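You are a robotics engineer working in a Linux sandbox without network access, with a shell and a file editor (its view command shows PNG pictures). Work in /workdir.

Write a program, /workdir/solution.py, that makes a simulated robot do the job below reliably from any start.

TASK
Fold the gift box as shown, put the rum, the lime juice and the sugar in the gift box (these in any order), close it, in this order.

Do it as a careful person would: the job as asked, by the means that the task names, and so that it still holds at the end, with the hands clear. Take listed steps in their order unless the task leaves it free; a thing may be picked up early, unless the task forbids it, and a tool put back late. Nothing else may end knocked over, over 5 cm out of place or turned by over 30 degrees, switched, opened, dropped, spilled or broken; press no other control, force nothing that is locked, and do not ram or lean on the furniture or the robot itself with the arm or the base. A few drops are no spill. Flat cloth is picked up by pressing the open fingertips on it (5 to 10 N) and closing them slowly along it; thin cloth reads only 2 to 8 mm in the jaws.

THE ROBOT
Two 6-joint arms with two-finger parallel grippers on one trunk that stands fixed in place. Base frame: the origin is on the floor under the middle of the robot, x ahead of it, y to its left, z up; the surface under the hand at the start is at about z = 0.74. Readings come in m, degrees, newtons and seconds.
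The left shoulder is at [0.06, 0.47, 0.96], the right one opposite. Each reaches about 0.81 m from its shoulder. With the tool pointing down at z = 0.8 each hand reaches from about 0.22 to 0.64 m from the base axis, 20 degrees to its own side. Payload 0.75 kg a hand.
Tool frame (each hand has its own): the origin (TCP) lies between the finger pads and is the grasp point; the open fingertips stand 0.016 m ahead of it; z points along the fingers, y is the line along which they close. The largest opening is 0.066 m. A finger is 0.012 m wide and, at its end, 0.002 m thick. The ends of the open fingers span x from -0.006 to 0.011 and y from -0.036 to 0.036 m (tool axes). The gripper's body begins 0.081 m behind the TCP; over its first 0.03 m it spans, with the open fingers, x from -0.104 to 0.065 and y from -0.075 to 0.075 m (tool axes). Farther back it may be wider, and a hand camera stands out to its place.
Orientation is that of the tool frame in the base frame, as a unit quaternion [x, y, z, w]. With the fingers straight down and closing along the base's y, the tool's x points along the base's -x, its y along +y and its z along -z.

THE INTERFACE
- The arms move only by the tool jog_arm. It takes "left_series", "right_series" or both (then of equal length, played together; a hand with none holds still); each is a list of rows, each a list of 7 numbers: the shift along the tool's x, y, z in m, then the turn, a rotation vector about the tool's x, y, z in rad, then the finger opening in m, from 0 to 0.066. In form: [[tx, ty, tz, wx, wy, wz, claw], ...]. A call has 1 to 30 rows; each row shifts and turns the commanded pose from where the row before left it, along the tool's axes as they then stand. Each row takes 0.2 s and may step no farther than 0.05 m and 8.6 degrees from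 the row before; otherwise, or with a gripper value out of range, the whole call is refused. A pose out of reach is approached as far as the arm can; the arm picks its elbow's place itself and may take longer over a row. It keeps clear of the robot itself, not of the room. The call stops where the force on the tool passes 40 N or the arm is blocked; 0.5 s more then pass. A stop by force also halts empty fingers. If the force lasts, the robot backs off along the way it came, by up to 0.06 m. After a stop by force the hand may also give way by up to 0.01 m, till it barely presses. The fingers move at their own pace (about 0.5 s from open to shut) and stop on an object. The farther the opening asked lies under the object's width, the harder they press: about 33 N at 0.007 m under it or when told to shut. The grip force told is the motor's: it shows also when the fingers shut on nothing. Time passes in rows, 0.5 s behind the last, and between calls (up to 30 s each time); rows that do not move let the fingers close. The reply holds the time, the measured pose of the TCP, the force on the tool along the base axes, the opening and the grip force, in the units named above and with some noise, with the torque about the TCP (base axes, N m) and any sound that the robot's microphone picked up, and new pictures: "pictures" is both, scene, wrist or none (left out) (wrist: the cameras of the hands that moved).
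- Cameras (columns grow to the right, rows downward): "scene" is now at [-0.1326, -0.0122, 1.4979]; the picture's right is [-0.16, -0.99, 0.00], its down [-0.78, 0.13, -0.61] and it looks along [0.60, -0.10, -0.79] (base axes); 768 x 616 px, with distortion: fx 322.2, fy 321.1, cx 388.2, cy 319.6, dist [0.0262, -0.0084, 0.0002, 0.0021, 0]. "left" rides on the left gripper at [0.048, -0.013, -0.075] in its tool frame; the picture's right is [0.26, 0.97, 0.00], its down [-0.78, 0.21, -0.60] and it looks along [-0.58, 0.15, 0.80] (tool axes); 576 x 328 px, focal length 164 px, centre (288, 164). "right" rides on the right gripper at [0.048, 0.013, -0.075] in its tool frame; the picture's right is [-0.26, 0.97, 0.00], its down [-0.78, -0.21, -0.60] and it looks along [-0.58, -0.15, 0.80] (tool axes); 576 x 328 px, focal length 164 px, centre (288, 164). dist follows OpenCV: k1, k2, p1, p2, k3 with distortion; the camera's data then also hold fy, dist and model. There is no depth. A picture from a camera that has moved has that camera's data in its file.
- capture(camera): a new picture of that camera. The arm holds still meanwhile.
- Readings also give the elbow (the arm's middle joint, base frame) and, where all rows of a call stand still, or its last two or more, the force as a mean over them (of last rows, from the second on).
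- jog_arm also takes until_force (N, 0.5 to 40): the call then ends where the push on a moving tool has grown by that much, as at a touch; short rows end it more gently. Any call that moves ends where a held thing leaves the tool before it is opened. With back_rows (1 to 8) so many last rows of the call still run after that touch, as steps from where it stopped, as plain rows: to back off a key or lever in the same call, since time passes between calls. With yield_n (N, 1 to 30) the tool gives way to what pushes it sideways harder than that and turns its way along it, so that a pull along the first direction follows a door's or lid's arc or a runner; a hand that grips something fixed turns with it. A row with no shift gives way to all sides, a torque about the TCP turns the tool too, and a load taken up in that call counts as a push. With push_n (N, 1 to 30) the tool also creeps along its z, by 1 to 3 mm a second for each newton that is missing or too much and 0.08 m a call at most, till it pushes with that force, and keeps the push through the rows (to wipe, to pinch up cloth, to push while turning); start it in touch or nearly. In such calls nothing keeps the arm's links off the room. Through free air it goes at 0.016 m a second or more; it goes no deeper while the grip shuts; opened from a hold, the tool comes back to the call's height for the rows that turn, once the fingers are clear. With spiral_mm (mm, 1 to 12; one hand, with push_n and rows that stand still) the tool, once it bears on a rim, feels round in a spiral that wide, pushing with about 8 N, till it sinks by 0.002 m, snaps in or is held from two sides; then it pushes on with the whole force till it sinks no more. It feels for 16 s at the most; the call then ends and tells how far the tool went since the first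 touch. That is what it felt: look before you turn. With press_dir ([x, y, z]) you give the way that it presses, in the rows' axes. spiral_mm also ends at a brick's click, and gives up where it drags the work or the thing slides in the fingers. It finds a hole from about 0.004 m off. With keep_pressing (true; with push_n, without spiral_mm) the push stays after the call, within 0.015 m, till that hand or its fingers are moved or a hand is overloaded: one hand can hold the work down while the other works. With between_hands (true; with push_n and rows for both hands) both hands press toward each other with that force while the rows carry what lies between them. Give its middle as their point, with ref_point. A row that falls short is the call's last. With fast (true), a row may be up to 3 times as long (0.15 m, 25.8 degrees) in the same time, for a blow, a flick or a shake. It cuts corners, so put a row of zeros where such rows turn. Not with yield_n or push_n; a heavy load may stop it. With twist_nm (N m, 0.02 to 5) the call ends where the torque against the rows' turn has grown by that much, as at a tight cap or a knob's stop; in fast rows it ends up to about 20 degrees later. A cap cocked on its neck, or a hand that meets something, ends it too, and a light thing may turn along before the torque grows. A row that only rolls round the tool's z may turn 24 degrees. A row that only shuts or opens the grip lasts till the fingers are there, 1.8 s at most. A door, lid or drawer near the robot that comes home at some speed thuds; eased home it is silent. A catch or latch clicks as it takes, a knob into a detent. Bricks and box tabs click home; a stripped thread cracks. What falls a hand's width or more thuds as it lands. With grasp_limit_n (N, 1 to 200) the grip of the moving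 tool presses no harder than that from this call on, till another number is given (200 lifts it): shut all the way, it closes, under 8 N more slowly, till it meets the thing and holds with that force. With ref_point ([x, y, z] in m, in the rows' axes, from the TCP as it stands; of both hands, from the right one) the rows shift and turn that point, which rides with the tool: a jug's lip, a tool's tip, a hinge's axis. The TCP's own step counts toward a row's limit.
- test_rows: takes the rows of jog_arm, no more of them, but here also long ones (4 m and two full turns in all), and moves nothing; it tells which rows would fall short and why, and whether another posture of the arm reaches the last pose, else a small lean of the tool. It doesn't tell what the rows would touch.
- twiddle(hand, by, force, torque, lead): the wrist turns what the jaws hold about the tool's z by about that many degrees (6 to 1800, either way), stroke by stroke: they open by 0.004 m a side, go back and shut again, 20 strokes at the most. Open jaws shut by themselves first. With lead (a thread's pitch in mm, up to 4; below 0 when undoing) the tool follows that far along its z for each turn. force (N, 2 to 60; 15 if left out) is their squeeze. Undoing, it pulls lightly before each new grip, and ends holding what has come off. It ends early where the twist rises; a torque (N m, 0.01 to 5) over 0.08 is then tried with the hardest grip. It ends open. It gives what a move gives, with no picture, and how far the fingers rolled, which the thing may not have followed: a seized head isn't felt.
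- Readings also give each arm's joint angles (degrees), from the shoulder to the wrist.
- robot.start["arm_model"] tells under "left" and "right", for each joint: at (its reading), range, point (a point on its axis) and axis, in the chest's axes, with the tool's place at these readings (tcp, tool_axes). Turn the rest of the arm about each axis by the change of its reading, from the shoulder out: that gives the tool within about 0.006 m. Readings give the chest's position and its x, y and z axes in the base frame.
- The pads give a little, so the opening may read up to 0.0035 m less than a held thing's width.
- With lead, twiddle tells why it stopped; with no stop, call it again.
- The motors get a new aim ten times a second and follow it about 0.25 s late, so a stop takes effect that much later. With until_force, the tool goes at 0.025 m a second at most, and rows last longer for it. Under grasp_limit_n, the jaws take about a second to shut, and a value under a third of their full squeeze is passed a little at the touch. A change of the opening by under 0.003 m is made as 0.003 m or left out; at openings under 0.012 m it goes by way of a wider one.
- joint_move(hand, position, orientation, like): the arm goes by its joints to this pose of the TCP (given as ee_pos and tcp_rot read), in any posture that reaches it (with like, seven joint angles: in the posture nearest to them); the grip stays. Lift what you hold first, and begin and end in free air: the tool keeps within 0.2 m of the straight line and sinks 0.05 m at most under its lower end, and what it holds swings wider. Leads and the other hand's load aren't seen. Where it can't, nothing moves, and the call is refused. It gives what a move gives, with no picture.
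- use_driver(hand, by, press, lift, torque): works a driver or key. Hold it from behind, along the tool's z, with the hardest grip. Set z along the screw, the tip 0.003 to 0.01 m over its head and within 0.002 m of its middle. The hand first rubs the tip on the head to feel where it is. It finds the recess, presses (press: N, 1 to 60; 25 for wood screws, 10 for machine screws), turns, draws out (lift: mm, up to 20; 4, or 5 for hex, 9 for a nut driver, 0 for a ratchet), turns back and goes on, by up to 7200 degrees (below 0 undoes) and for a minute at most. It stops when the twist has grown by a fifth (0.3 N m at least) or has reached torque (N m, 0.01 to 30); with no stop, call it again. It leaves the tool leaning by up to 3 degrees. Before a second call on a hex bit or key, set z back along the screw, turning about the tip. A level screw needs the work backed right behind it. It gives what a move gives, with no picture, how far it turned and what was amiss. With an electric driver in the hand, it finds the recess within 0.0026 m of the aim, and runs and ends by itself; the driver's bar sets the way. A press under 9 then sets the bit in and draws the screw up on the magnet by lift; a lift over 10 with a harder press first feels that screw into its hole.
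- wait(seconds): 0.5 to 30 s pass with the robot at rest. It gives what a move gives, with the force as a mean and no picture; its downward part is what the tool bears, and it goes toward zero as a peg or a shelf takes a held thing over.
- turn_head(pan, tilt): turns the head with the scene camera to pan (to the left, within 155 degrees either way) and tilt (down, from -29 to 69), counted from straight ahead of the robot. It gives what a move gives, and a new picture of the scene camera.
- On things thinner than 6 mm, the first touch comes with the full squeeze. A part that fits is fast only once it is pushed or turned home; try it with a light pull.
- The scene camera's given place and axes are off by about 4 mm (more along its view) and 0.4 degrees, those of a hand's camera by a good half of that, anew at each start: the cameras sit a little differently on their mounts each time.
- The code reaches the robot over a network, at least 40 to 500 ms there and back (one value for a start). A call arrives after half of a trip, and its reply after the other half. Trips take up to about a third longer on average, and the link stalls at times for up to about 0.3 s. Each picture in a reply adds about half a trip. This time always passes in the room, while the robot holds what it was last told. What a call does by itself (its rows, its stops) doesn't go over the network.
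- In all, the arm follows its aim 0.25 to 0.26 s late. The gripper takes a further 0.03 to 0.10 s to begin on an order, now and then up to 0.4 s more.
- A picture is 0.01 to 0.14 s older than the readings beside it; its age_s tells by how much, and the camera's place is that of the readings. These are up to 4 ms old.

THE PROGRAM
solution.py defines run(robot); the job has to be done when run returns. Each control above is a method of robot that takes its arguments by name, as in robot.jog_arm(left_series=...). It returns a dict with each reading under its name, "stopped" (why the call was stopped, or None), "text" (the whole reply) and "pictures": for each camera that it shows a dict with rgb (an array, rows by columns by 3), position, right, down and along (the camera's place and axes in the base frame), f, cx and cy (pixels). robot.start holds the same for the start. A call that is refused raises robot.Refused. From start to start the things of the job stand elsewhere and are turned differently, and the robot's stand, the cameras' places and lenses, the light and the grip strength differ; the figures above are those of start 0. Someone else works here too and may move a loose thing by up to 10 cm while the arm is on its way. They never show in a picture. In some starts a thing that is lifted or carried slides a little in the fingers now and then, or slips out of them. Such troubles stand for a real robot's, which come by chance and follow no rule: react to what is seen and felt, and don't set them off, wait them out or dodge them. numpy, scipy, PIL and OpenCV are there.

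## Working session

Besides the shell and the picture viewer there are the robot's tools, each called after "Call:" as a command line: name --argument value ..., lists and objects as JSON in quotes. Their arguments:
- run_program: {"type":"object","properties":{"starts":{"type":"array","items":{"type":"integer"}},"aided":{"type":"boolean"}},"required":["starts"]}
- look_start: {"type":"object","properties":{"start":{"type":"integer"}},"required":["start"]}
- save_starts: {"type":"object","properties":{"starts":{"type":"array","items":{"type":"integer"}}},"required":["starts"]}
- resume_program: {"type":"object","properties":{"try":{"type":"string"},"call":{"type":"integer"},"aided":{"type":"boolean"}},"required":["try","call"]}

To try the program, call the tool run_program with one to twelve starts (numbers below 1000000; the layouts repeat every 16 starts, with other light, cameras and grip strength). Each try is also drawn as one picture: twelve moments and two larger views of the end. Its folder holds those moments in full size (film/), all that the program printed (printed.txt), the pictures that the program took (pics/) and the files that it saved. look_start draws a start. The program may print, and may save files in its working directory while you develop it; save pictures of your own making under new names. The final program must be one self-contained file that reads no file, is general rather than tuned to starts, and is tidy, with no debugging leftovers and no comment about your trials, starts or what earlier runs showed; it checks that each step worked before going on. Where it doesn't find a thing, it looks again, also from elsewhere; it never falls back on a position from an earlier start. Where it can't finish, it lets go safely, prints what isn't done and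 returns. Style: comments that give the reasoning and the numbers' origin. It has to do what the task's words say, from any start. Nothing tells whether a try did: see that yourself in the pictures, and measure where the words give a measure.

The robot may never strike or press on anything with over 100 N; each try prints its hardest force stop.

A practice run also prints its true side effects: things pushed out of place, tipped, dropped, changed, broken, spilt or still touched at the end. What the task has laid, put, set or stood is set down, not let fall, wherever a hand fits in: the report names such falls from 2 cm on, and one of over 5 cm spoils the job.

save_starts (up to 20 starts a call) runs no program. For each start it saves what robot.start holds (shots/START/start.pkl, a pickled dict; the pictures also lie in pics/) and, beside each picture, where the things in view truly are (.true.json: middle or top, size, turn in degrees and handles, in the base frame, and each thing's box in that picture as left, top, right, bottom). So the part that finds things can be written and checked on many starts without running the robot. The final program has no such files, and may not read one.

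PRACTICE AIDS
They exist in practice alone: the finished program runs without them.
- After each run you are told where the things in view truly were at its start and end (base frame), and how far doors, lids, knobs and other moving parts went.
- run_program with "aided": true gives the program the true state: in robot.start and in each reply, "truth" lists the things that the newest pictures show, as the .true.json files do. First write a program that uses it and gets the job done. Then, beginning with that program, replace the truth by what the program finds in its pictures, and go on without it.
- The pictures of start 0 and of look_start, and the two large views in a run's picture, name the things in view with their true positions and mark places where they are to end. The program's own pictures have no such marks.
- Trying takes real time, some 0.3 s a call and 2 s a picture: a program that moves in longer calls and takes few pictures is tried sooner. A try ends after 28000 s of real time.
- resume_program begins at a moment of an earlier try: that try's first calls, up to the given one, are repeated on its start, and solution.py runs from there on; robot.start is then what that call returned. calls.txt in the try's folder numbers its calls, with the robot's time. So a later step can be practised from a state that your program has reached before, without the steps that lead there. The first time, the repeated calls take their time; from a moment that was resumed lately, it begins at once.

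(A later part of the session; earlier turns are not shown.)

```bash
cd /workdir; ls dev; wc -l dev/*.py; cat dev/job.py
```

```text
an1.py
an2.py
an3.py
an4.py
an5.py
an6.py
base0.py
dbg.py
dry.py
exp.py
exp_old.py
geo.py
it0.py
it1.py
it2.py
items.py
job.py
job_old.py
job_v058.py
job_v075.py
kin0.py
mk.sh
motion.py
motion_old.py
off.py
pick.py
pr.sh
replay.py
run.py
sheet.py
vision.py
     9 dev/an1.py
    30 dev/an2.py
    23 dev/an3.py
    19 dev/an4.py
    25 dev/an5.py
    20 dev/an6.py
    30 dev/base0.py
   107 dev/dbg.py
    64 dev/dry.py
    50 dev/exp.py
   120 dev/exp_old.py
    33 dev/geo.py
    22 dev/it0.py
    17 dev/it1.py
     9 dev/it2.py
   115 dev/items.py
   759 dev/job.py
   105 dev/job_old.py
   325 dev/job_v058.py
   470 dev/job_v075.py
    21 dev/kin0.py
   266 dev/motion.py
   200 dev/motion_old.py
     9 dev/off.py
    17 dev/pick.py
    26 dev/replay.py
     3 dev/run.py
    19 dev/sheet.py
   323 dev/vision.py
  3236 total


U, V, UP = np.eye(3)
OWN = {"left": 1, "right": -1}
SIDE = {1: "far", -1: "near"}


def spin(axis, degrees):
    return turn(np.asarray(axis, float) * np.radians(degrees))


def spot(x, y, yaw=0.0):
    return frame(spin(UP, yaw), [x, y, TABLE])


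def lifted(pose, height):
    return frame(pos=height / 1000 * UP) @ pose


def tool(lean_u, lean_v, az):
    """Orientation with the wrist leaning by these degrees toward +u and +v; the fingers close toward azimuth az."""
    z = -unit([np.tan(np.radians(lean_u)), np.tan(np.radians(lean_v)), 1])
    y = np.array([np.cos(np.radians(az)), np.sin(np.radians(az)), 0])
    y = unit(y - z * (y @ z))
    return np.c_[np.cross(y, z), y, z]


def astride(out, side, roll, lean):
    """Orientation that closes across a crease: finger `side` is the outer one, the wrist is rolled outward by
    `roll` and leans along the crease (toward UP x out) by `lean` degrees."""
    y = side * out
    return spin(np.cross(UP, out), roll) @ spin(out, -lean) @ np.c_[np.cross(y, -UP), y, -UP]


def heel(rot):
    """From the middle of a fingertip to its lower corner (mm)."""
    return rot[:, 0] * np.clip(2.5 - 100 * rot[2, 0], -6, 11)


def radial(out, degrees, r, off=0.0):
    """The point r along a panel that is folded up by this angle, and off its middle plane on the outer side."""
    c, s = np.cos(np.radians(degrees)), np.sin(np.radians(degrees))
    return out * (r * c + off * s) + UP * (r * s - off * c)


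def need(condition, otherwise):
    if not condition:
        raise Stop(otherwise)


class Bench:
    """What all steps share: places in the box's axes, looking, parking, and moving the box."""

    def __init__(self, robot):
        self.robot, self.body = robot, Body(robot)
        self.arms, self.eye = self.body.arms, Tracker(self.body)
        self.edge = 0.25

    def at(self, place, rot):
        """Pose for a place (mm) and an orientation in the box's axes."""
        return self.eye.box @ frame(rot, np.array(place, float) / 1000)

    def on(self, panel, place, rot, angles):
        """Pose that rides on a panel, given in the flat blank's coordinates (mm), for these changed angles."""
        return folded(self.eye.box, self.eye.angles | angles)[panel] @ frame(rot, np.array(place, float) / 1000)

    def where(self, hand):
        return apply(inverse(self.eye.box), self.arms[hand].pose[:3, 3]) * 1000

    def force(self, force):
        return self.eye.box[:3, :3] @ np.asarray(force, float)

    def holds(self, hand, least, most):
        return least < self.arms[hand].width * 1000 < most

    def rise(self, hand, height):
        pose = self.arms[hand].aim
        if pose[2, 3] < TABLE + height / 1000 - 0.002:
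            self.body.move(hand, [frame(pose[:3, :3], [*pose[:2, 3], TABLE + height / 1000])], 0.015)

    def over(self, hand, pose, opening, height=85):
        """Brings the hand over a pose, above the walls."""
        self.rise(hand, height)
        self.body.swing(hand, frame(pose[:3, :3], [*pose[:2, 3], TABLE + height / 1000]), opening / 1000)

    def park(self, hand, x=0.33, y=0.42):
        pose = frame(tool(0, 0, 90), [x, OWN[hand] * y, TABLE + 0.22])
        if gap(self.arms[hand].aim, pose)[0] > 0.03:
            self.rise(hand, 110)
            self.body.swing(hand, pose)

    def release(self, hand, by=12):
        self.body.grip(hand, min(OPEN, self.arms[hand].width + by / 1000), grasp_limit_n=200)

    def withdraw(self):
        """Lets go and takes both hands away, each first backward along its fingers."""
        self.body.carrying = False
        for hand in ("right", "left"):
            arm = self.arms[hand]
            for move in (lambda: self.release(hand) if arm.width > 0.001 else None,
                         lambda: self.body.move(hand, [arm.aim @ frame(pos=-0.04 * UP)], 0.01), lambda: self.park(hand)):
                try:
                    move()
                except Stop as stop:
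                    print("on the way back:", stop)

    def settle(self, hand, pose, within=0.0012):
        """Corrects for where the joints' friction left the hand."""
        arm = self.arms[hand]
        self.body.move(hand, [pose], 0.008)
        for _ in range(2):
            miss = pose[:3, 3] - arm.pose[:3, 3]
            if np.linalg.norm(miss[:2]) < within:
                break
            self.body.move(hand, [frame(pos=miss * [0.8, 0.8, 0]) @ arm.aim] * 2)

    def look(self, camera, options=({},)):
        self.eye.loosen()
        seen = self.eye.look(camera, None, 3, options) or self.eye.look("scene", None, 3, options)
        need(seen, "the box isn't seen where it was")

    def gauge(self, camera, panel, angles):
        """Measures a crease that may stand near any of these angles."""
        self.look(camera, [{panel: angle} for angle in angles])
        return self.eye.angles[panel]

    def locate(self):
        """Finds the box anew, from other places of the hands and the head if need be."""
        yaws = np.degrees(yaw_of(self.eye.box)) + np.arange(-48, 49, 4)
        for x, y, pan in ((0.33, 0.42, 0), (0.25, 0.6, 12), (0.45, 0.62, -12)):
            for hand in HANDS:
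                self.park(hand, x, y)
            self.robot.turn_head(pan=pan, tilt=55)
            if self.eye.search(yaws):
                return
        raise Stop("the box isn't found")

    def calibrate(self):
        """Shows the blank to each hand's camera in six postures, which tells the joints' zero errors."""
        for hand, s in OWN.items():
            seen = 0
            for x, y, z, lean_u, lean_v, az in ((300, 130, 150, 15, 0, 50), (340, 220, 120, 0, 0, 0), (350, 100, 110, 0, 30, 0),
                                                (400, 130, 110, -25, 10, 80), (430, 180, 100, 0, 10, 20), (330, 40, 100, -10, 35, -20)):
                self.body.swing(hand, frame(tool(lean_u, s * lean_v, 90 + s * (az - 90)), [x / 1000, s * y / 1000, TABLE + z / 1000]), OPEN)
                seen += self.eye.look(hand, tries=6)
            self.park(hand)
            need(seen >= 3, f"the {hand} camera doesn't show the blank")
        view = self.eye.capture("scene")
        self.edge = table_edge(view, self.eye.camera("scene", view, self.eye.state))

    def hold(self, hand, u, v, lean_u=-10, lean_v=30, force=10):
        """Pins the board down with the shut fingers."""
        rot = tool(lean_u, OWN[hand] * lean_v, 90)
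        pose = self.at(np.array([u, v, 3.0]) - heel(rot), rot)
        self.over(hand, pose, 0)
        self.body.move(hand, [lifted(pose, 10)], 0.012)
        self.body.move(hand, [pose], 0.003, push=-3 * UP)
        self.body.press(hand, -force * UP)

    def slide(self, goal, force=6):
        """Drags the blank to the goal pose with a fingertip of each hand."""
        for _ in range(4):
            shift, angle = gap(self.eye.box, goal)
            if shift < 0.008 and angle < 2.5:
                return
            for hand, v in (("left", 130), ("right", -200)):
                x = apply(self.eye.box, v / 1000 * V)[0]
                self.hold(hand, np.clip((0.38 - x) * 1000, -60, 60), v, lean_u=0, lean_v=15, force=force)
            start, tips = self.eye.box, {hand: arm.aim for hand, arm in self.arms.items()}
            n = int(np.clip(max(shift / 0.006, angle / 1.5), 4, 30))
            shifts = [blend(start, goal, s) @ inverse(start) for s in np.linspace(0, 1, n + 1)[1:]]
            self.body.together({hand: [m @ tip for m in shifts] for hand, tip in tips.items()}, -force * UP)
            self.eye.place(goal)
            self.eye.loosen(0.01, 0.04)
            for hand in HANDS:
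                self.park(hand)
            self.look("scene")
        raise Stop("the blank doesn't slide to its place")

    def take_front(self):
        """The left hand grips the double front wall."""
        pose = lambda: self.at([0, 93.3, 14], astride(V, 1, 0, 0))
        if not (self.holds("left", 6, 11) and gap(self.arms["left"].pose, pose())[0] < 0.015):
            self.over("left", pose(), 40)
            self.look("left")
            self.body.move("left", [pose()], 0.01)
            self.body.grip("left", 0, 5, grasp_limit_n=200)
            need(self.holds("left", 6, 11), "the fingers missed the front wall")

    def carry(self, goal):
        """Drags the box by its front wall, and keeps hold of it."""
        self.take_front()
        grip = inverse(self.eye.box) @ self.arms["left"].aim
        goal = frame(goal[:3, :3], [*goal[:2, 3], self.eye.box[2, 3]])
        self.body.move("left", [blend(self.eye.box, goal, s) @ grip for s in np.linspace(0, 1, 4 + int(gap(self.eye.box, goal)[1] / 3))[1:]], 0.01)
        self.eye.place(self.arms["left"].pose @ inverse(grip))

    def work_place(self, x=0.362, inside=0.09, y=0.07):
        """Where the box lies for the work: at x, but with its middle this far inside the table's edge."""
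        return spot(max(x, self.edge + inside), y)

    def first_place(self):
        """The near side is folded farther out, where its ear lies on the table and the hand clears the robot's plate."""
        return self.work_place(0.396, 0.135, 0.075)


class Tray(Bench):
    """Folds the sides, the ears and the front wall."""

    def pinch_ear(self, su, hover):
        """Lifts a flat front ear: one finger presses the side by the crease, the other takes the ear's end and rolls up."""
        hand, arm, body = "left", self.arms["left"], self.body
        width, down, squeeze, upto, side = 58.4, 10, 8, 44, -su
        level = np.degrees(np.arcsin((3 - hover) / 66))
        middle, trim = np.array([su * 112, 93.1 + width + 2.5 - 33, 0]), 0.0
        rot = lambda roll: spin(-U, level + trim + roll) @ spin(UP, 2 * side) @ astride(V, side, 0, 2)
        self.over(hand, self.at(middle, rot(0)), 66, 75)
        body.move(hand, [self.at(middle + 18 * V + 32 * UP, rot(0))], 0.012, grasp_limit_n=200)
        self.look(hand)
        body.move(hand, [self.at(middle + 24 * UP, rot(0))], 0.008)
        self.settle(hand, self.at(middle + 9 * UP, rot(0)))
        body.move(hand, [frame(pos=[0, 0, TABLE + 0.002 - arm.aim[2, 3]]) @ arm.aim], 0.003, push=-3 * UP)
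        for _ in range(4):
            body.move(hand, [self.at(self.where(hand), rot(0))] * 2, push=-down * UP)
            body.press(hand, -down * UP, 1)
            miss = level + np.degrees(np.arcsin(side * arm.pose[2, 1]))
            if abs(miss) < 0.25:
                break
            trim += miss
        body.grip(hand, 0, 8, grasp_limit_n=squeeze)
        need(self.holds(hand, width - 4, 65), "the fingers slid over the ear")
        half = arm.width * 500
        pivot, angles = self.where(hand) - half * V, np.arange(2, upto + 1, 2)
        self.eye.expect(8, {SIDE[su] + " front ear": 19})
        body.trace(hand, [self.at(pivot + radial(V, t, half), rot(-t)) for t in angles],
                   [-UP * (down + squeeze * np.sin(np.radians(t))) for t in angles])
        body.grip(hand, OPEN, 2, grasp_limit_n=200)
        body.move(hand, [self.at(pivot + radial(V, upto, half) + radial(V, upto + 70, 15), rot(-upto))], 0.004)
        body.move(hand, [frame(self.at(pivot, rot(-0.6 * upto))[:3, :3], [*arm.aim[:2, 3], TABLE + 0.07])], 0.012)

    def sweep(self, hand, crease, width, measure, upto, roll, lean, dwell=1.0):
        """Folds a panel along the box's side, whose edge stands off the table, with the inner face of the outer finger.

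        measure looks and gives the angle at which that edge stands."""
        body, su = self.body, int(np.sign(crease[0]))
        out, side, crease = su * U, -su * OWN[hand], np.array([*crease, 1.5])

        def pose(angle, start, shift=np.zeros(3)):
            rho = np.interp(angle, [50, 130], [roll, 0])
            rot = astride(out, side, rho, lean)
            depth = np.clip((radial(out, start, width, 1.5)[2] - 2) / np.cos(np.radians(roll)), 6, 15)
            tip = radial(out, angle, width, 1.5) - np.interp(angle, [min(start, 65), 70], [depth, 11]) * radial(out, max(angle, 90 - rho), 1)
            return self.at(crease + tip + shift - heel(rot) - 33 * side * rot[:, 1], rot)

        def push(angle):
            return self.force(radial(out, angle + 90, 1.2 + angle / 40) - out * np.interp(angle, [35, 70], [3, 0]))

        self.over(hand, pose(25, 25, 10 * out), 66, 90)
        body.move(hand, [pose(25, 25, 10 * out + 60 * UP)], 0.012, grasp_limit_n=200)
        start = min(measure(), 65)
        body.move(hand, [pose(start, start, 10 * out + 25 * UP), pose(start, start, 10 * out), pose(start, start, 2 * out)], 0.006)
        body.move(hand, [pose(start, start)] * 3, push=push(start))
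        angles = np.arange(start, upto + 1, 3)[1:]
        body.trace(hand, [pose(a, start) for a in angles], [push(a) for a in angles])
        self.robot.wait(seconds=dwell)
        body.move(hand, [pose(a, start) for a in np.arange(upto, min(70, upto - 30), -9)])
        self.rise(hand, 90)

    def fold_side(self, su):
        wall, ear, angles = SIDE[su] + " side", SIDE[su] + " front ear", lambda: self.eye.angles
        roll, lean = (10, 20) if su > 0 else (13, 0)

        def ear_edge():
            need(self.gauge("left", ear, (0, 20, 45)) > 9, "the ear lies flat")
            return angles()[wall] + np.degrees(np.arctan(27 * np.sin(np.radians(min(angles()[ear], 25))) / 52))

        def side_edge():
            need(self.gauge("left", wall, (0, 22, 45, 80)) > 10, "the side lies flat")
            return angles()[wall]

        self.slide(self.first_place() if su < 0 else self.work_place(inside=0.055, y=0.085))
        self.hold("right", -su * 10, -88, -su * 8, force=12)
        if angles()[wall] <= 10:
            if angles()[ear] <= 9:
                self.pinch_ear(su, (0, -0.8, 0.8, -1.6, 0.4)[self.attempt % 5])
            self.sweep("left", (su * 91.5, 118), 52, ear_edge, 66, roll, lean)
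            self.eye.expect(12, {wall: 24, ear: 25})
        self.sweep("left", (su * 91.5, 45), 53.2, side_edge, 168, roll, lean)
        self.eye.expect(20, {ear: -10, SIDE[su] + " back ear": -10})
        need(self.gauge("left", wall, (22, 50, 84)) > 70, "the side doesn't stand")

    def tuck_ear(self, su, sv):
< truncated lines 355-542 >
...ray([0, -332.6, 1.5]) + radial(-V, angle, 33, 1.5) + opening / 2 * rot[:, 1], rot)
        body.move(hand, [swept(88, 3)], 0.004)
        body.move(hand, [swept(92, 66)], 0.011, opening=OPEN)
        angles = np.arange(92, 143, 3)
        body.trace(hand, [swept(a, 66) for a in angles], [self.force(radial(-V, a + 90, 1.2 + a / 40)) for a in angles])
        self.robot.wait(seconds=1)
        body.move(hand, [swept(a, 66) for a in np.arange(140, 79, -8)])
        self.rise(hand, 120)
        self.eye.expect(4, {"lid": 7, "back wall": -1, "flap": 82})

    def crease_wing(self, su):
        """Folds a standing wing nearly flat on the lid, while the left hand pins the lid."""
        wing = SIDE[su] + " wing"
        if not (self.holds("left", -1, 1) and self.where("left")[2] < 15):
            self.park("right")
            self.release("left", 25)
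            self.hold("left", 0, -162, 0, 35)
        self.eye.expect(2, {"lid": 1, "back wall": -1})

        def edge():
            self.look("right")
            return self.eye.angles[wing]

        self.sweep("right", (su * 87.2, -270), 45.2, edge, 160, 10, -su * 12, 3)
        need(self.gauge("right", wing, (74, 94)) > 85, "the wing doesn't stay upright")

    def at_back_wall(self, angle, shift=np.zeros(3)):
        tip = np.array([0, -96.7, 1.5]) + radial(-V, angle, 52.9, 3) - np.interp(angle, [45, 90], [24, 14]) * radial(-V, max(angle, 62), 1)
        return self.behind(tip + shift)

    def raise_back_wall(self):
        body, hand = self.body, "right"
        self.park(hand)
        self.eye.expect(4, {"lid": 5})
        tipped, held = self.lift_lid(183, 92)
        body.move(hand, [tipped @ self.behind([0, v, z], 50) for v, z in ((-148, 140), (-152, 40))], 0.012)
        body.move(hand, [tipped @ self.at_back_wall(0, s * V) for s in (-22, 2)], 0.006)
        angles = np.arange(0, 93, 2.5)
        body.trace(hand, [tipped @ self.at_back_wall(a) for a in angles],
                   [self.force(radial(-V, a + 90, 1 + a / 30) + np.interp(a, [30, 70], [3, 0]) * V) for a in angles])
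        self.robot.wait(seconds=20)
        body.move(hand, [tipped @ self.at_back_wall(a) for a in np.arange(90, 19, -6)] + [tipped @ self.behind([0, -260, 40])])
        body.move("left", [held] * 3)
        self.park(hand)
        self.look("scene", [{"back wall": wall, "lid": lid} for wall, lid in ((48, 36), (5, 40), (25, 36), (0, 5))])
        need(self.eye.angles["back wall"] + self.eye.angles["lid"] > 65, "the back wall doesn't stay up")

    def in_front(self, v, z):
        """The leading corners of the open left fingertips are at (v, z)."""
        rot = tool(0, 50, 0)
        rot = rot if rot[2, 0] < 0 else rot @ spin(UP, 180)
        return self.at(np.array([0, v, z]) + 6 * rot[:, 0], rot)

    def on_lid(self, wall, lid, reach=14, off=0.0):
        """The shut right fingertips stand on the lid's outer face, this far from its crease."""
        tip = apply(folded(np.eye(4), {"back wall": wall, "lid": lid})["lid"], np.array([0, -149.6 - reach, -2 - off]) / 1000)
        return self.behind(tip * 1000, np.interp(wall + lid, [90, 180], [55, 30]))

    def press_lid(self, *stations):
        """Stations are the angles of back wall and lid, and the push forward and down (N)."""
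        steps = np.vstack([np.linspace(a, b, 13)[1:] for a, b in zip(stations, stations[1:])])
        self.body.trace("right", [self.on_lid(wall, lid) for wall, lid, _, _ in steps],
                        [self.force(forward * V - down * UP) for _, _, forward, down in steps])

    def close(self):
        body = self.body
        self.carry(self.work_place())
        self.release("left", 30)
        self.rise("left", 90)
        body.swing("left", self.in_front(125, 90), OPEN)
        self.eye.loosen(0.005, 0.05)
        self.look("left")
        body.move("left", [self.in_front(108, 42), self.in_front(98.2, 42)], 0.008)
        now = lambda: (self.eye.angles["back wall"], self.eye.angles["lid"])
        body.swing("right", lifted(self.on_lid(*now(), off=60), 30), 0)
        self.look("right")
        wall, lid = now()
        body.move("right", [self.on_lid(wall, lid, off=10)], 0.01)
        self.press_lid((wall, lid, 0, 0), (84, lid, 2, 0), (84, 65, 2, 3), (84, 85, 2, 6))
        body.move("left", [self.in_front(*place) for place in ((112, 45), (112, 80), (98, 80), (83, 78), (83, 70))], 0.004)
        body.move("left", [self.in_front(112, 72), self.in_front(112, 45), self.in_front(98.2, 42)], 0.006)
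        self.press_lid((84, 85, 2, 6), (84, 95, 2, 10), (90, 90, 5, 14), (90, 90, 12, 20))
        body.move("right", [self.on_lid(90, 90)] * 3, push=-3 * UP)
        body.move("right", [self.on_lid(90, 90, off=10)], 0.002)
        body.move("right", [self.on_lid(90, 90, -30, 60)], 0.01)
        body.move("left", [self.in_front(130, 70)], 0.01)
        for hand in HANDS:
            self.park(hand)
        self.robot.wait(seconds=10)
        self.look("scene", [{"back wall": wall, "lid": lid} for wall, lid in ((89, 91), (86, 75), (55, 42))])
        need(self.eye.angles["back wall"] + self.eye.angles["lid"] > 175, "the lid doesn't stay shut")


class Job(Lid):
    """Handles the things, and runs the steps."""

    def __init__(self, robot):
        super().__init__(robot)
        self.attempt, self.tucked, self.things = 0, set(), {}

    def survey(self, item):
        """Finds a thing with the scene camera, with the hands moved out of the way if need be."""
        for x, y in ((0.33, 0.42), (0.25, 0.25), (0.27, 0.62), (0.5, 0.6)):
            for hand in HANDS:
                self.park(hand, x, y)
            view = self.eye.capture("scene")
            camera = self.eye.camera("scene", view, self.eye.state)
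            score, pose = max((item.find(view, camera, (0.49, s * 0.33), (0.28, 0.33)) for s in (1, -1)), key=lambda found: found[0])
            if score > item.least:
                self.things[item] = pose
                return
        raise Stop(f"the {item.name} isn't found")

    def in_reach(self, hand, *poses):
        postures = (self.arms[hand].posture(pose) for pose in poses)
        return all(q is not None and q[2] > np.radians(22) and q[4] > np.radians(15) and abs(q[5]) < np.radians(160) for q in postures)

    @staticmethod
    def grip_on(item, roll, lean, az):
        """The fingers' pose in the thing's axes: by its heavy part, 12 mm down its sides."""
        return frame(tool(roll, lean, az), np.array([0, -10 * bool(item.marks), item.height - 12]) / 1000)

    def pick(self, hand, item, grip):
        body, pose = self.body, self.things[item]
        self.over(hand, pose @ grip, 66, 110)
        for height in (95, 45):
            for _ in range(3):
                body.move(hand, [lifted(pose @ grip, height)], 0.015, grasp_limit_n=200)
                view = self.eye.capture(hand)
                camera = self.eye.camera(hand, view, self.eye.state)
                score, seen = item.refine(view, camera, pose)
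                if score < item.least:
                    score, seen = item.find(view, camera, pose[:2, 3], (0.12, 0.12))
                need(score > item.least - 0.05, f"the {item.name} isn't under the hand")
                if not item.marks and gap(seen, pose)[1] > 90:
                    seen = seen @ frame(spin(UP, 180))
                (shift, angle), pose = gap(seen, pose), seen
                self.things[item] = pose
                need(angle < 60, f"the {item.name} lies another way round")
                if shift < 0.02 and angle < 10:
                    break
        self.settle(hand, lifted(pose @ grip, 22), 0.002)
        body.move(hand, [pose @ grip], 0.005)
        body.grip(hand, 0, 6, grasp_limit_n=22)
        need(self.holds(hand, item.width - 6, item.width + 4), f"the fingers missed the {item.name}")
        body.carrying = True

    def convey(self, hand, goal):
        """Along a straight line, turning about the upright the way round that the wrist allows."""
        arm = self.arms[hand]
        start, q = arm.aim, arm.goal + arm.error
        angle, end = yaw_of(goal @ inverse(start)), arm.posture(goal)
        need(end is not None, f"the {hand} hand can't reach {goal[:3, 3].round(3)}")
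        wrist = (end - q)[[0, 5]] @ arm.axes[[0, 5], 2]
        angle += 2 * np.pi * round((wrist - angle) / (2 * np.pi))
        turned = lambda s: frame(turn([0, 0, s * angle]) @ start[:3, :3], blend(start, goal, s)[:3, 3])
        self.body.move(hand, [turned(s) for s in np.linspace(0, 1, int(abs(angle) / 0.1) + 2)[1:-1]] + [goal], 0.015)

    def set_down(self, hand, item, pose):
        self.settle(hand, lifted(pose, 25), 0.002)
        self.body.move(hand, [lifted(pose, -1.5)] * 3, 0.004)
        self.body.carrying = False
        self.body.grip(hand, item.width / 1000 + 0.007, 4, grasp_limit_n=200)
        self.body.move(hand, [lifted(pose, 25), lifted(pose, 75)], 0.008)

    def in_the_way(self, item, pose):
        """Whether the blank or the hands would meet a thing that lies here while the box is folded."""
        corners = apply(pose, item.corners)
        if ((corners[:, 0] < 0.575) & (corners[:, 1] > -0.41) & (corners[:, 1] < 0.385)).any():
            return True
        for s in np.linspace(0, 1, 6):
            u, v, _ = apply(inverse(blend(self.eye.box, self.first_place(), s)), corners).T * 1000
            if ((np.abs(u) < 160) & (v > -395) & (v < 225)).any() and s > 0:
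                return True
        return False

    def shift(self, item):
        """Lays a thing on a free spot at the side, well in reach."""
        pose = self.things[item]
        hand = "left" if pose[1, 3] > 0 else "right"
        others = [other[:2, 3] for thing, other in self.things.items() if thing is not item]
        goals = [spot(x, OWN[hand] * y, yaw) for x in np.arange(max(0.32, self.edge + 0.07), 0.54, 0.03)
                 for y in np.arange(0.44, 0.57, 0.02) for yaw in np.degrees(yaw_of(pose)) + np.arange(-90, 91, 30)]
        goals = [g for g in goals if all(np.linalg.norm(g[:2, 3] - other) > 0.135 for other in others) and not self.in_the_way(item, g)]
        goals.sort(key=lambda g: gap(g, pose) @ np.array([1, 0.001]))
        grips = (self.grip_on(item, roll, lean, az) for roll in (0, 8, -8) for lean in (0, 12, -12, 24, -24, 36, -36, 45, -45) for az in (0, 180))
        for grip in grips:
            if self.in_reach(hand, pose @ grip, lifted(pose @ grip, 100)):
                goal = next((g for g in goals[:40] if self.in_reach(hand, g @ grip, lifted(g @ grip, 75))), None)
                if goal is not None:
                    break
        else:
            raise Stop(f"the {item.name} is out of reach")
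        self.pick(hand, item, grip)
        self.rise(hand, 45)
        self.convey(hand, lifted(goal @ grip, 35))
        self.set_down(hand, item, goal @ grip)
        self.things[item] = goal

    def clear_table(self):
        for item in ITEMS:
            self.survey(item)
        for _ in range(2 * len(ITEMS)):
            blocking = [item for item in ITEMS if self.in_the_way(item, self.things[item])]
            if not blocking:
                return
            self.shift(blocking[0])
            self.survey(blocking[0])
        raise Stop("a thing stays in the way")

    def turn_box(self):
        """Turns the open box to face the robot, so that both hands can come in low over its sides."""
        self.park("right")
        goal = spot(self.work_place()[0, 3], -0.02, 90)
        for _ in range(3):
            self.carry(goal)
            self.release("left", 25)
            self.park("left")
            self.eye.loosen(0.008, 0.08)
            self.look("scene")
            if gap(self.eye.box, goal)[0] < 0.02 and gap(self.eye.box, goal)[1] < 8:
                return
        raise Stop("the box doesn't turn")

    def load(self, item):
        self.survey(item)
        for _ in range(2):
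            pose = self.things[item]
            hand = "left" if pose[1, 3] > self.eye.box[1, 3] else "right"
            goal = lambda: self.eye.box @ item.place
            ways = [(self.grip_on(item, 0, -8, az), flip) for az in ((0, 180) if item.marks else (0,)) for flip in ((0,) if item.marks else (0, 180))]
            ways = [(grip, flip) for grip, flip in ways if self.in_reach(
                hand, goal() @ grip, *(lifted(pose @ frame(spin(UP, flip)) @ grip, z) for z in (0, 100)))]
            if ways:
                break
            self.shift(item)
        need(ways, f"the {item.name} is out of reach")
        grip, flip = ways[0]
        self.things[item] = pose @ frame(spin(UP, flip))
        self.pick(hand, item, grip)
        held = lambda: inverse(self.eye.box) @ goal() @ grip
        beside = lambda u, z: self.at([u, 25, held()[2, 3] * 1000 + z], held()[:3, :3])
        self.rise(hand, 45)
        self.convey(hand, beside(OWN[hand] * 185, 32))
        self.body.move(hand, [beside(OWN[hand] * 170, 64), beside(held()[0, 3] * 1000, 64), lifted(goal() @ grip, 64)], 0.012)
        self.look(hand)
        self.set_down(hand, item, goal() @ grip)
        self.body.move(hand, [beside(held()[0, 3] * 1000, 100)], 0.012)
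        view = self.eye.capture(hand)
        score, pose = item.refine(view, self.eye.camera(hand, view, self.eye.state), goal(), TABLE + BOARD)
        self.body.move(hand, [beside(OWN[hand] * 185, 100)])
        need(score > item.least - 0.1, f"the {item.name} isn't seen in the box")
        self.things[item] = pose

    def steps(self):
        return [("find the blank", self.locate), ("calibrate the hands", self.calibrate), ("clear the table", self.clear_table),
                *((f"fold the {SIDE[su]} side", partial(self.fold_side, su)) for su in (-1, 1)),
                ("tuck the front ears", partial(self.tuck_ears, 1)), ("tuck the back ears", partial(self.tuck_ears, -1)),
                ("fold the front wall", self.fold_front),
                *((f"crease the {SIDE[su]} back ear", partial(self.flatten_ear, su)) for su in SIDE),
                ("raise the lid", self.raise_lid),
                *((f"fold the {SIDE[su]} wing", partial(self.fold_wing, su)) for su in SIDE),
                ("fold the flap", self.fold_flap),
                *((f"crease the {SIDE[su]} wing", partial(self.crease_wing, su)) for su in SIDE),
                ("raise the back wall", self.raise_back_wall), ("turn the box", self.turn_box),
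                *((f"put in the {item.name}", partial(self.load, item)) for item in ITEMS),
                ("close the box", self.close)]

    def do(self, name, action):
        """Tries a step till its checks pass; between tries the hands go away and the box is found anew."""
        for self.attempt in range(5):
            try:
                if self.attempt:
                    self.locate()
                action()
                return True
            except (Stop, self.robot.Refused) as stop:
                print(f"{name}: {stop}")
                self.withdraw()
        return False
```

```bash
cd /workdir; cat dev/motion.py
```

```text
import re
from functools import partial

import numpy as np
import cv2
from scipy.spatial.transform import Rotation

HANDS = ("left", "right")
TABLE = 0.74
TIP = 0.016
OPEN = 0.066


def turn(vec):
    """Rotation matrix of a rotation vector."""
    return cv2.Rodrigues(np.asarray(vec, float))[0]


def turn_between(a, b):
    """Rotation vector (outer axes) that takes orientation a to orientation b."""
    return Rotation.from_matrix(b @ a.T).as_rotvec()


def unit(v):
    v = np.asarray(v, float)
    return v / np.linalg.norm(v)


def frame(rot=np.eye(3), pos=(0, 0, 0)):
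    m = np.eye(4)
    m[:3, :3], m[:3, 3] = rot, pos
    return m


def inverse(m):
    return frame(m[:3, :3].T, -m[:3, :3].T @ m[:3, 3])


def apply(m, points):
    return np.asarray(points, float) @ m[:3, :3].T + m[:3, 3]


def blend(a, b, s):
    return frame(turn(s * turn_between(a[:3, :3], b[:3, :3])) @ a[:3, :3], a[:3, 3] + s * (b[:3, 3] - a[:3, 3]))


def gap(a, b):
    return np.linalg.norm(a[:3, 3] - b[:3, 3]), np.degrees(np.linalg.norm(turn_between(a[:3, :3], b[:3, :3])))


TO_TIP = frame(pos=(0, 0, TIP))
MOVING = [0, 1, 3, 4, 5, 6]
MAX_ROLL, SPARE_ROLL = np.radians([170, 22])
STIFFNESS = np.array([155.0, 155, 155, 80, 80, 80])


class Stop(Exception):
    """A step can't go on as planned."""


class Arm:
    """Kinematics of one arm; all poses are those of the point between the fingertips."""

    def __init__(self, name, start):
        self.name = name
        model, chest = start["arm_model"][name], np.array(start["chest position"])
        self.axes = np.array([unit(model["axis"][j]) for j in MOVING])
        self.points = np.array(model["point"])[MOVING] + chest
        self.q0 = np.radians(model["at"])[MOVING]
        self.limits = np.radians(model["range"])[MOVING]
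        self.limits[5] += [-SPARE_ROLL, SPARE_ROLL]
        u, _, vt = np.linalg.svd(np.array(model["tool_axes"]).T)
        self.home = frame(u @ vt, np.array(model["tcp"]) + chest) @ TO_TIP
        self.error = np.zeros(6)
        self.friction = np.radians([[0, -0.4, 0, 0, -0.2, 0], [0.2, 1.15, 0.58, 0.25, 0.35, 0.25]]).T.copy()
        self.doubt = np.tile(np.diag(np.radians([0.5, 0.15]) ** 2), (6, 1, 1))
        self.read(start)
        self.resync()
        self.opening = float(np.clip(self.width, 0, OPEN))

    def read(self, reply):
        n = self.name
        self.reading = frame(Rotation.from_quat(reply[n + "_tcp_rot"]).as_matrix(), reply[n + "_ee_pos"]) @ TO_TIP
        self.q = self.solve(self.reading, np.radians(reply[n + "_joint angles"])[MOVING])[0]
        self.width = reply[n + "_gripper_width"]
        self.force = np.array(reply[n + "_contact_force"])

    def resync(self):
        """The robot now commands the pose that it measures."""
        self.command, self.goal = self.reading.copy(), self.q.copy()
        self.slack, self.load, self.travel = np.zeros((3, 6))

    @property
    def pose(self):
        return self.forward(self.q + self.error)[0]

    @property
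    def aim(self):
        return self.forward(self.goal + self.error)[0]

    def forward(self, q):
        rot, pos, axes, points = np.eye(3), np.zeros(3), [], []
        for axis, point, angle in zip(self.axes, self.points, q - self.q0):
            axes.append(rot @ axis)
            points.append(rot @ point + pos)
            step = turn(axis * angle)
            pos = pos + rot @ (point - step @ point)
            rot = rot @ step
        pose, axes, points = frame(rot, pos) @ self.home, np.array(axes), np.array(points)
        return pose, np.vstack([np.cross(axes, pose[:3, 3] - points).T, axes.T]), points

    def solve(self, pose, q, rounds=40):
        for _ in range(rounds):
            now, jac, _ = self.forward(q)
            miss = np.r_[pose[:3, 3] - now[:3, 3], cv2.Rodrigues(pose[:3, :3] @ now[:3, :3].T)[0].ravel()]
            if np.abs(miss).max() < 2e-5:
                break
            step = np.linalg.solve(jac.T @ jac + 1e-5 * np.eye(6), jac.T @ miss)
            q = np.clip(q + step * min(1, 0.3 / np.abs(step).max()), *self.limits.T)
        return q, np.abs(miss).max()

    def posture(self, pose):
        """True joint angles for a pose, with the elbow up and the wrist bent down; None if out of reach."""
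        for roll in (0, 2, -2):
            q, miss = self.solve(pose, np.array([0.7, 0.5, 1.7, 0, 0.9, roll]))
            if miss < 1e-3 and q[4] > 0 and abs(q[3]) < 2.3:
                return q
        return None

    def follow(self, poses, q):
        """True joint angles along these poses, going on from q."""
        path = []
        for pose in poses:
            q, miss = self.solve(pose, q)
            if miss > 2e-3:
                raise Stop(f"the {self.name} hand can't reach {pose[:3, 3].round(3)}")
            path.append(q)
        return path

    def lead(self, path, forces):
        """Commands that make the joints follow this path and the tips push with these forces."""
        commands = []
        for q, force in zip(path, forces):
            q = np.r_[q[:5], np.clip(q[5], -MAX_ROLL, MAX_ROLL)]
            step, load = q - self.error - self.goal, self.forward(q)[1][:3].T @ force / STIFFNESS
            self.slack = np.clip(self.slack + 12 * step + 3 * (load - self.load), -self.friction[:, 1], self.friction[:, 1])
            self.travel = np.where(step * self.travel >= 0, self.travel, 0) + step
            self.goal, self.load = q - self.error, load
            commands.append(self.forward(self.goal + self.friction[:, 0] + self.slack + load)[0])
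        return commands

    def learn(self, moved):
        """After a move through free air, what each joint lags is its friction plus its unbalanced weight."""
        lag = self.solve(self.command, self.q)[0] - self.q
        for j in range(6):
            self.doubt[j] += np.diag(np.radians([0.3, 0.03]) ** 2) * min(1.0, moved / 0.15)
            if abs(self.travel[j]) < np.radians(1.0) or (j in (3, 5) and abs(self.q[4]) < 0.25):
                continue
            seen = np.array([1.0, np.sign(self.travel[j])])
            gain = self.doubt[j] @ seen / (seen @ self.doubt[j] @ seen + np.radians(0.13) ** 2)
            self.friction[j] += gain * (lag[j] - seen @ self.friction[j])
            self.doubt[j] -= np.outer(gain, seen @ self.doubt[j])
        self.friction[:, 1] = np.maximum(self.friction[:, 1], np.radians(0.05))

    def rows(self, commands):
        rows, last = [], self.command @ inverse(TO_TIP)
        for command in commands:
            now = command @ inverse(TO_TIP)
            step = inverse(last) @ now
            rows.append([*map(float, step[:3, 3]), *map(float, Rotation.from_matrix(step[:3, :3]).as_rotvec()), self.opening])
            last = now
        return rows


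def sample(start, waypoints, step, step_deg=6.0):
    poses = []
    for end in waypoints:
        dist, angle = gap(start, end)
        n = max(1, int(np.ceil(max(dist / step, angle / step_deg) - 1e-6)))
        poses += [blend(start, end, (i + 1) / n) for i in range(n)]
        start = end
    return poses


class Body:
    def __init__(self, robot):
        self.robot = robot
        self.arms = {h: Arm(h, robot.start) for h in HANDS}
        self.clicks, self.carrying = 0, False

    def take(self, reply):
        self.clicks += str(reply.get("heard", "")).count("click")
        for arm in self.arms.values():
            arm.read(reply)
        if reply["stopped"]:
            for arm in self.arms.values():
                arm.resync()
            raise Stop(reply["stopped"])

    def play(self, hand, commands, **options):
        arm, state = self.arms[hand], (self.arms[hand].goal, self.arms[hand].slack, self.arms[hand].load)
        while commands:
            commands = sample(arm.command, commands, 0.04, 8.0)
            rows, arm.command = arm.rows(commands[:30]), commands[:30][-1]
            try:
                self.take(self.robot.jog_arm(**{hand + "_series": rows}, **options))
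                commands = commands[30:]
            except Stop as stop:
                # Board that springs out from between the fingers ends a call as a dropped thing does.
                if self.carrying or "left the tool" not in str(stop):
                    raise
                row = re.search(r"row (\d+)", str(stop))
                commands = commands[min(int(row[1]) if row else 1, len(commands) - 1):] if len(commands) > 1 else []
                arm.goal, arm.slack, arm.load = state

    def move(self, hand, waypoints, step=0.02, opening=None, push=None, **options):
        """Along straight lines; push is a force (base axes) or a function of the pose that gives one."""
        arm = self.arms[hand]
        poses = sample(arm.aim, waypoints, step)
        moved = gap(arm.aim, poses[-1])[0]
        if opening is not None:
            arm.opening = float(opening)
        forces = [np.zeros(3) if push is None else push(p) if callable(push) else np.array(push, float) for p in poses]
        self.play(hand, arm.lead(arm.follow(poses, arm.goal + arm.error), forces), **options)
        if push is None:
            arm.learn(moved)

    def trace(self, hand, poses, forces, **options):
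        """One row a pose, each with the force (base axes) that the tips are to exert there."""
        arm = self.arms[hand]
        self.play(hand, arm.lead(arm.follow(poses, arm.goal + arm.error), forces), **options)

    def together(self, paths, force):
        """Both hands at once along their poses (30 at most), each pushing with this force."""
        series = {}
        for hand, poses in paths.items():
            arm = self.arms[hand]
            commands = arm.lead(arm.follow(poses, arm.goal + arm.error), [force] * len(poses))
            series[hand + "_series"], arm.command = arm.rows(commands), commands[-1]
        self.take(self.robot.jog_arm(**series))

    def swing(self, hand, pose, opening=None):
        """Through free air by the joints, which can't run into the wrist's singular pose or a joint's end."""
        arm = self.arms[hand]
        start, end = arm.goal + arm.error, arm.posture(pose)
        if end is None:
            raise Stop(f"the {hand} hand can't reach {pose[:3, 3].round(3)}")
        moved = gap(arm.aim, pose)[0]
        n = int(max(moved / 0.025, np.abs(end - start).max() / 0.1)) + 2
        if opening is not None:
            arm.opening = float(opening)
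        ease = np.sin(np.linspace(0, np.pi / 2, n + 1)[1:])
        self.play(hand, arm.lead([start + s * (end - start) for s in ease], np.zeros((n, 3))))
        arm.learn(moved)

    def press(self, hand, force, rows=4, **options):
        """Lean on what the tips touch with this force (base axes), without dragging it."""
        arm = self.arms[hand]
        arm.goal, arm.load = arm.q.copy(), np.zeros(6)
        goal = arm.lead([arm.q + arm.error], [np.array(force, float)])[0]
        self.play(hand, [blend(arm.command, goal, (i + 1) / rows) for i in range(rows)], **options)

    def grip(self, hand, opening, rows=3, **options):
        arm = self.arms[hand]
        arm.opening = float(opening)
        self.play(hand, [arm.command] * rows, **options)
```

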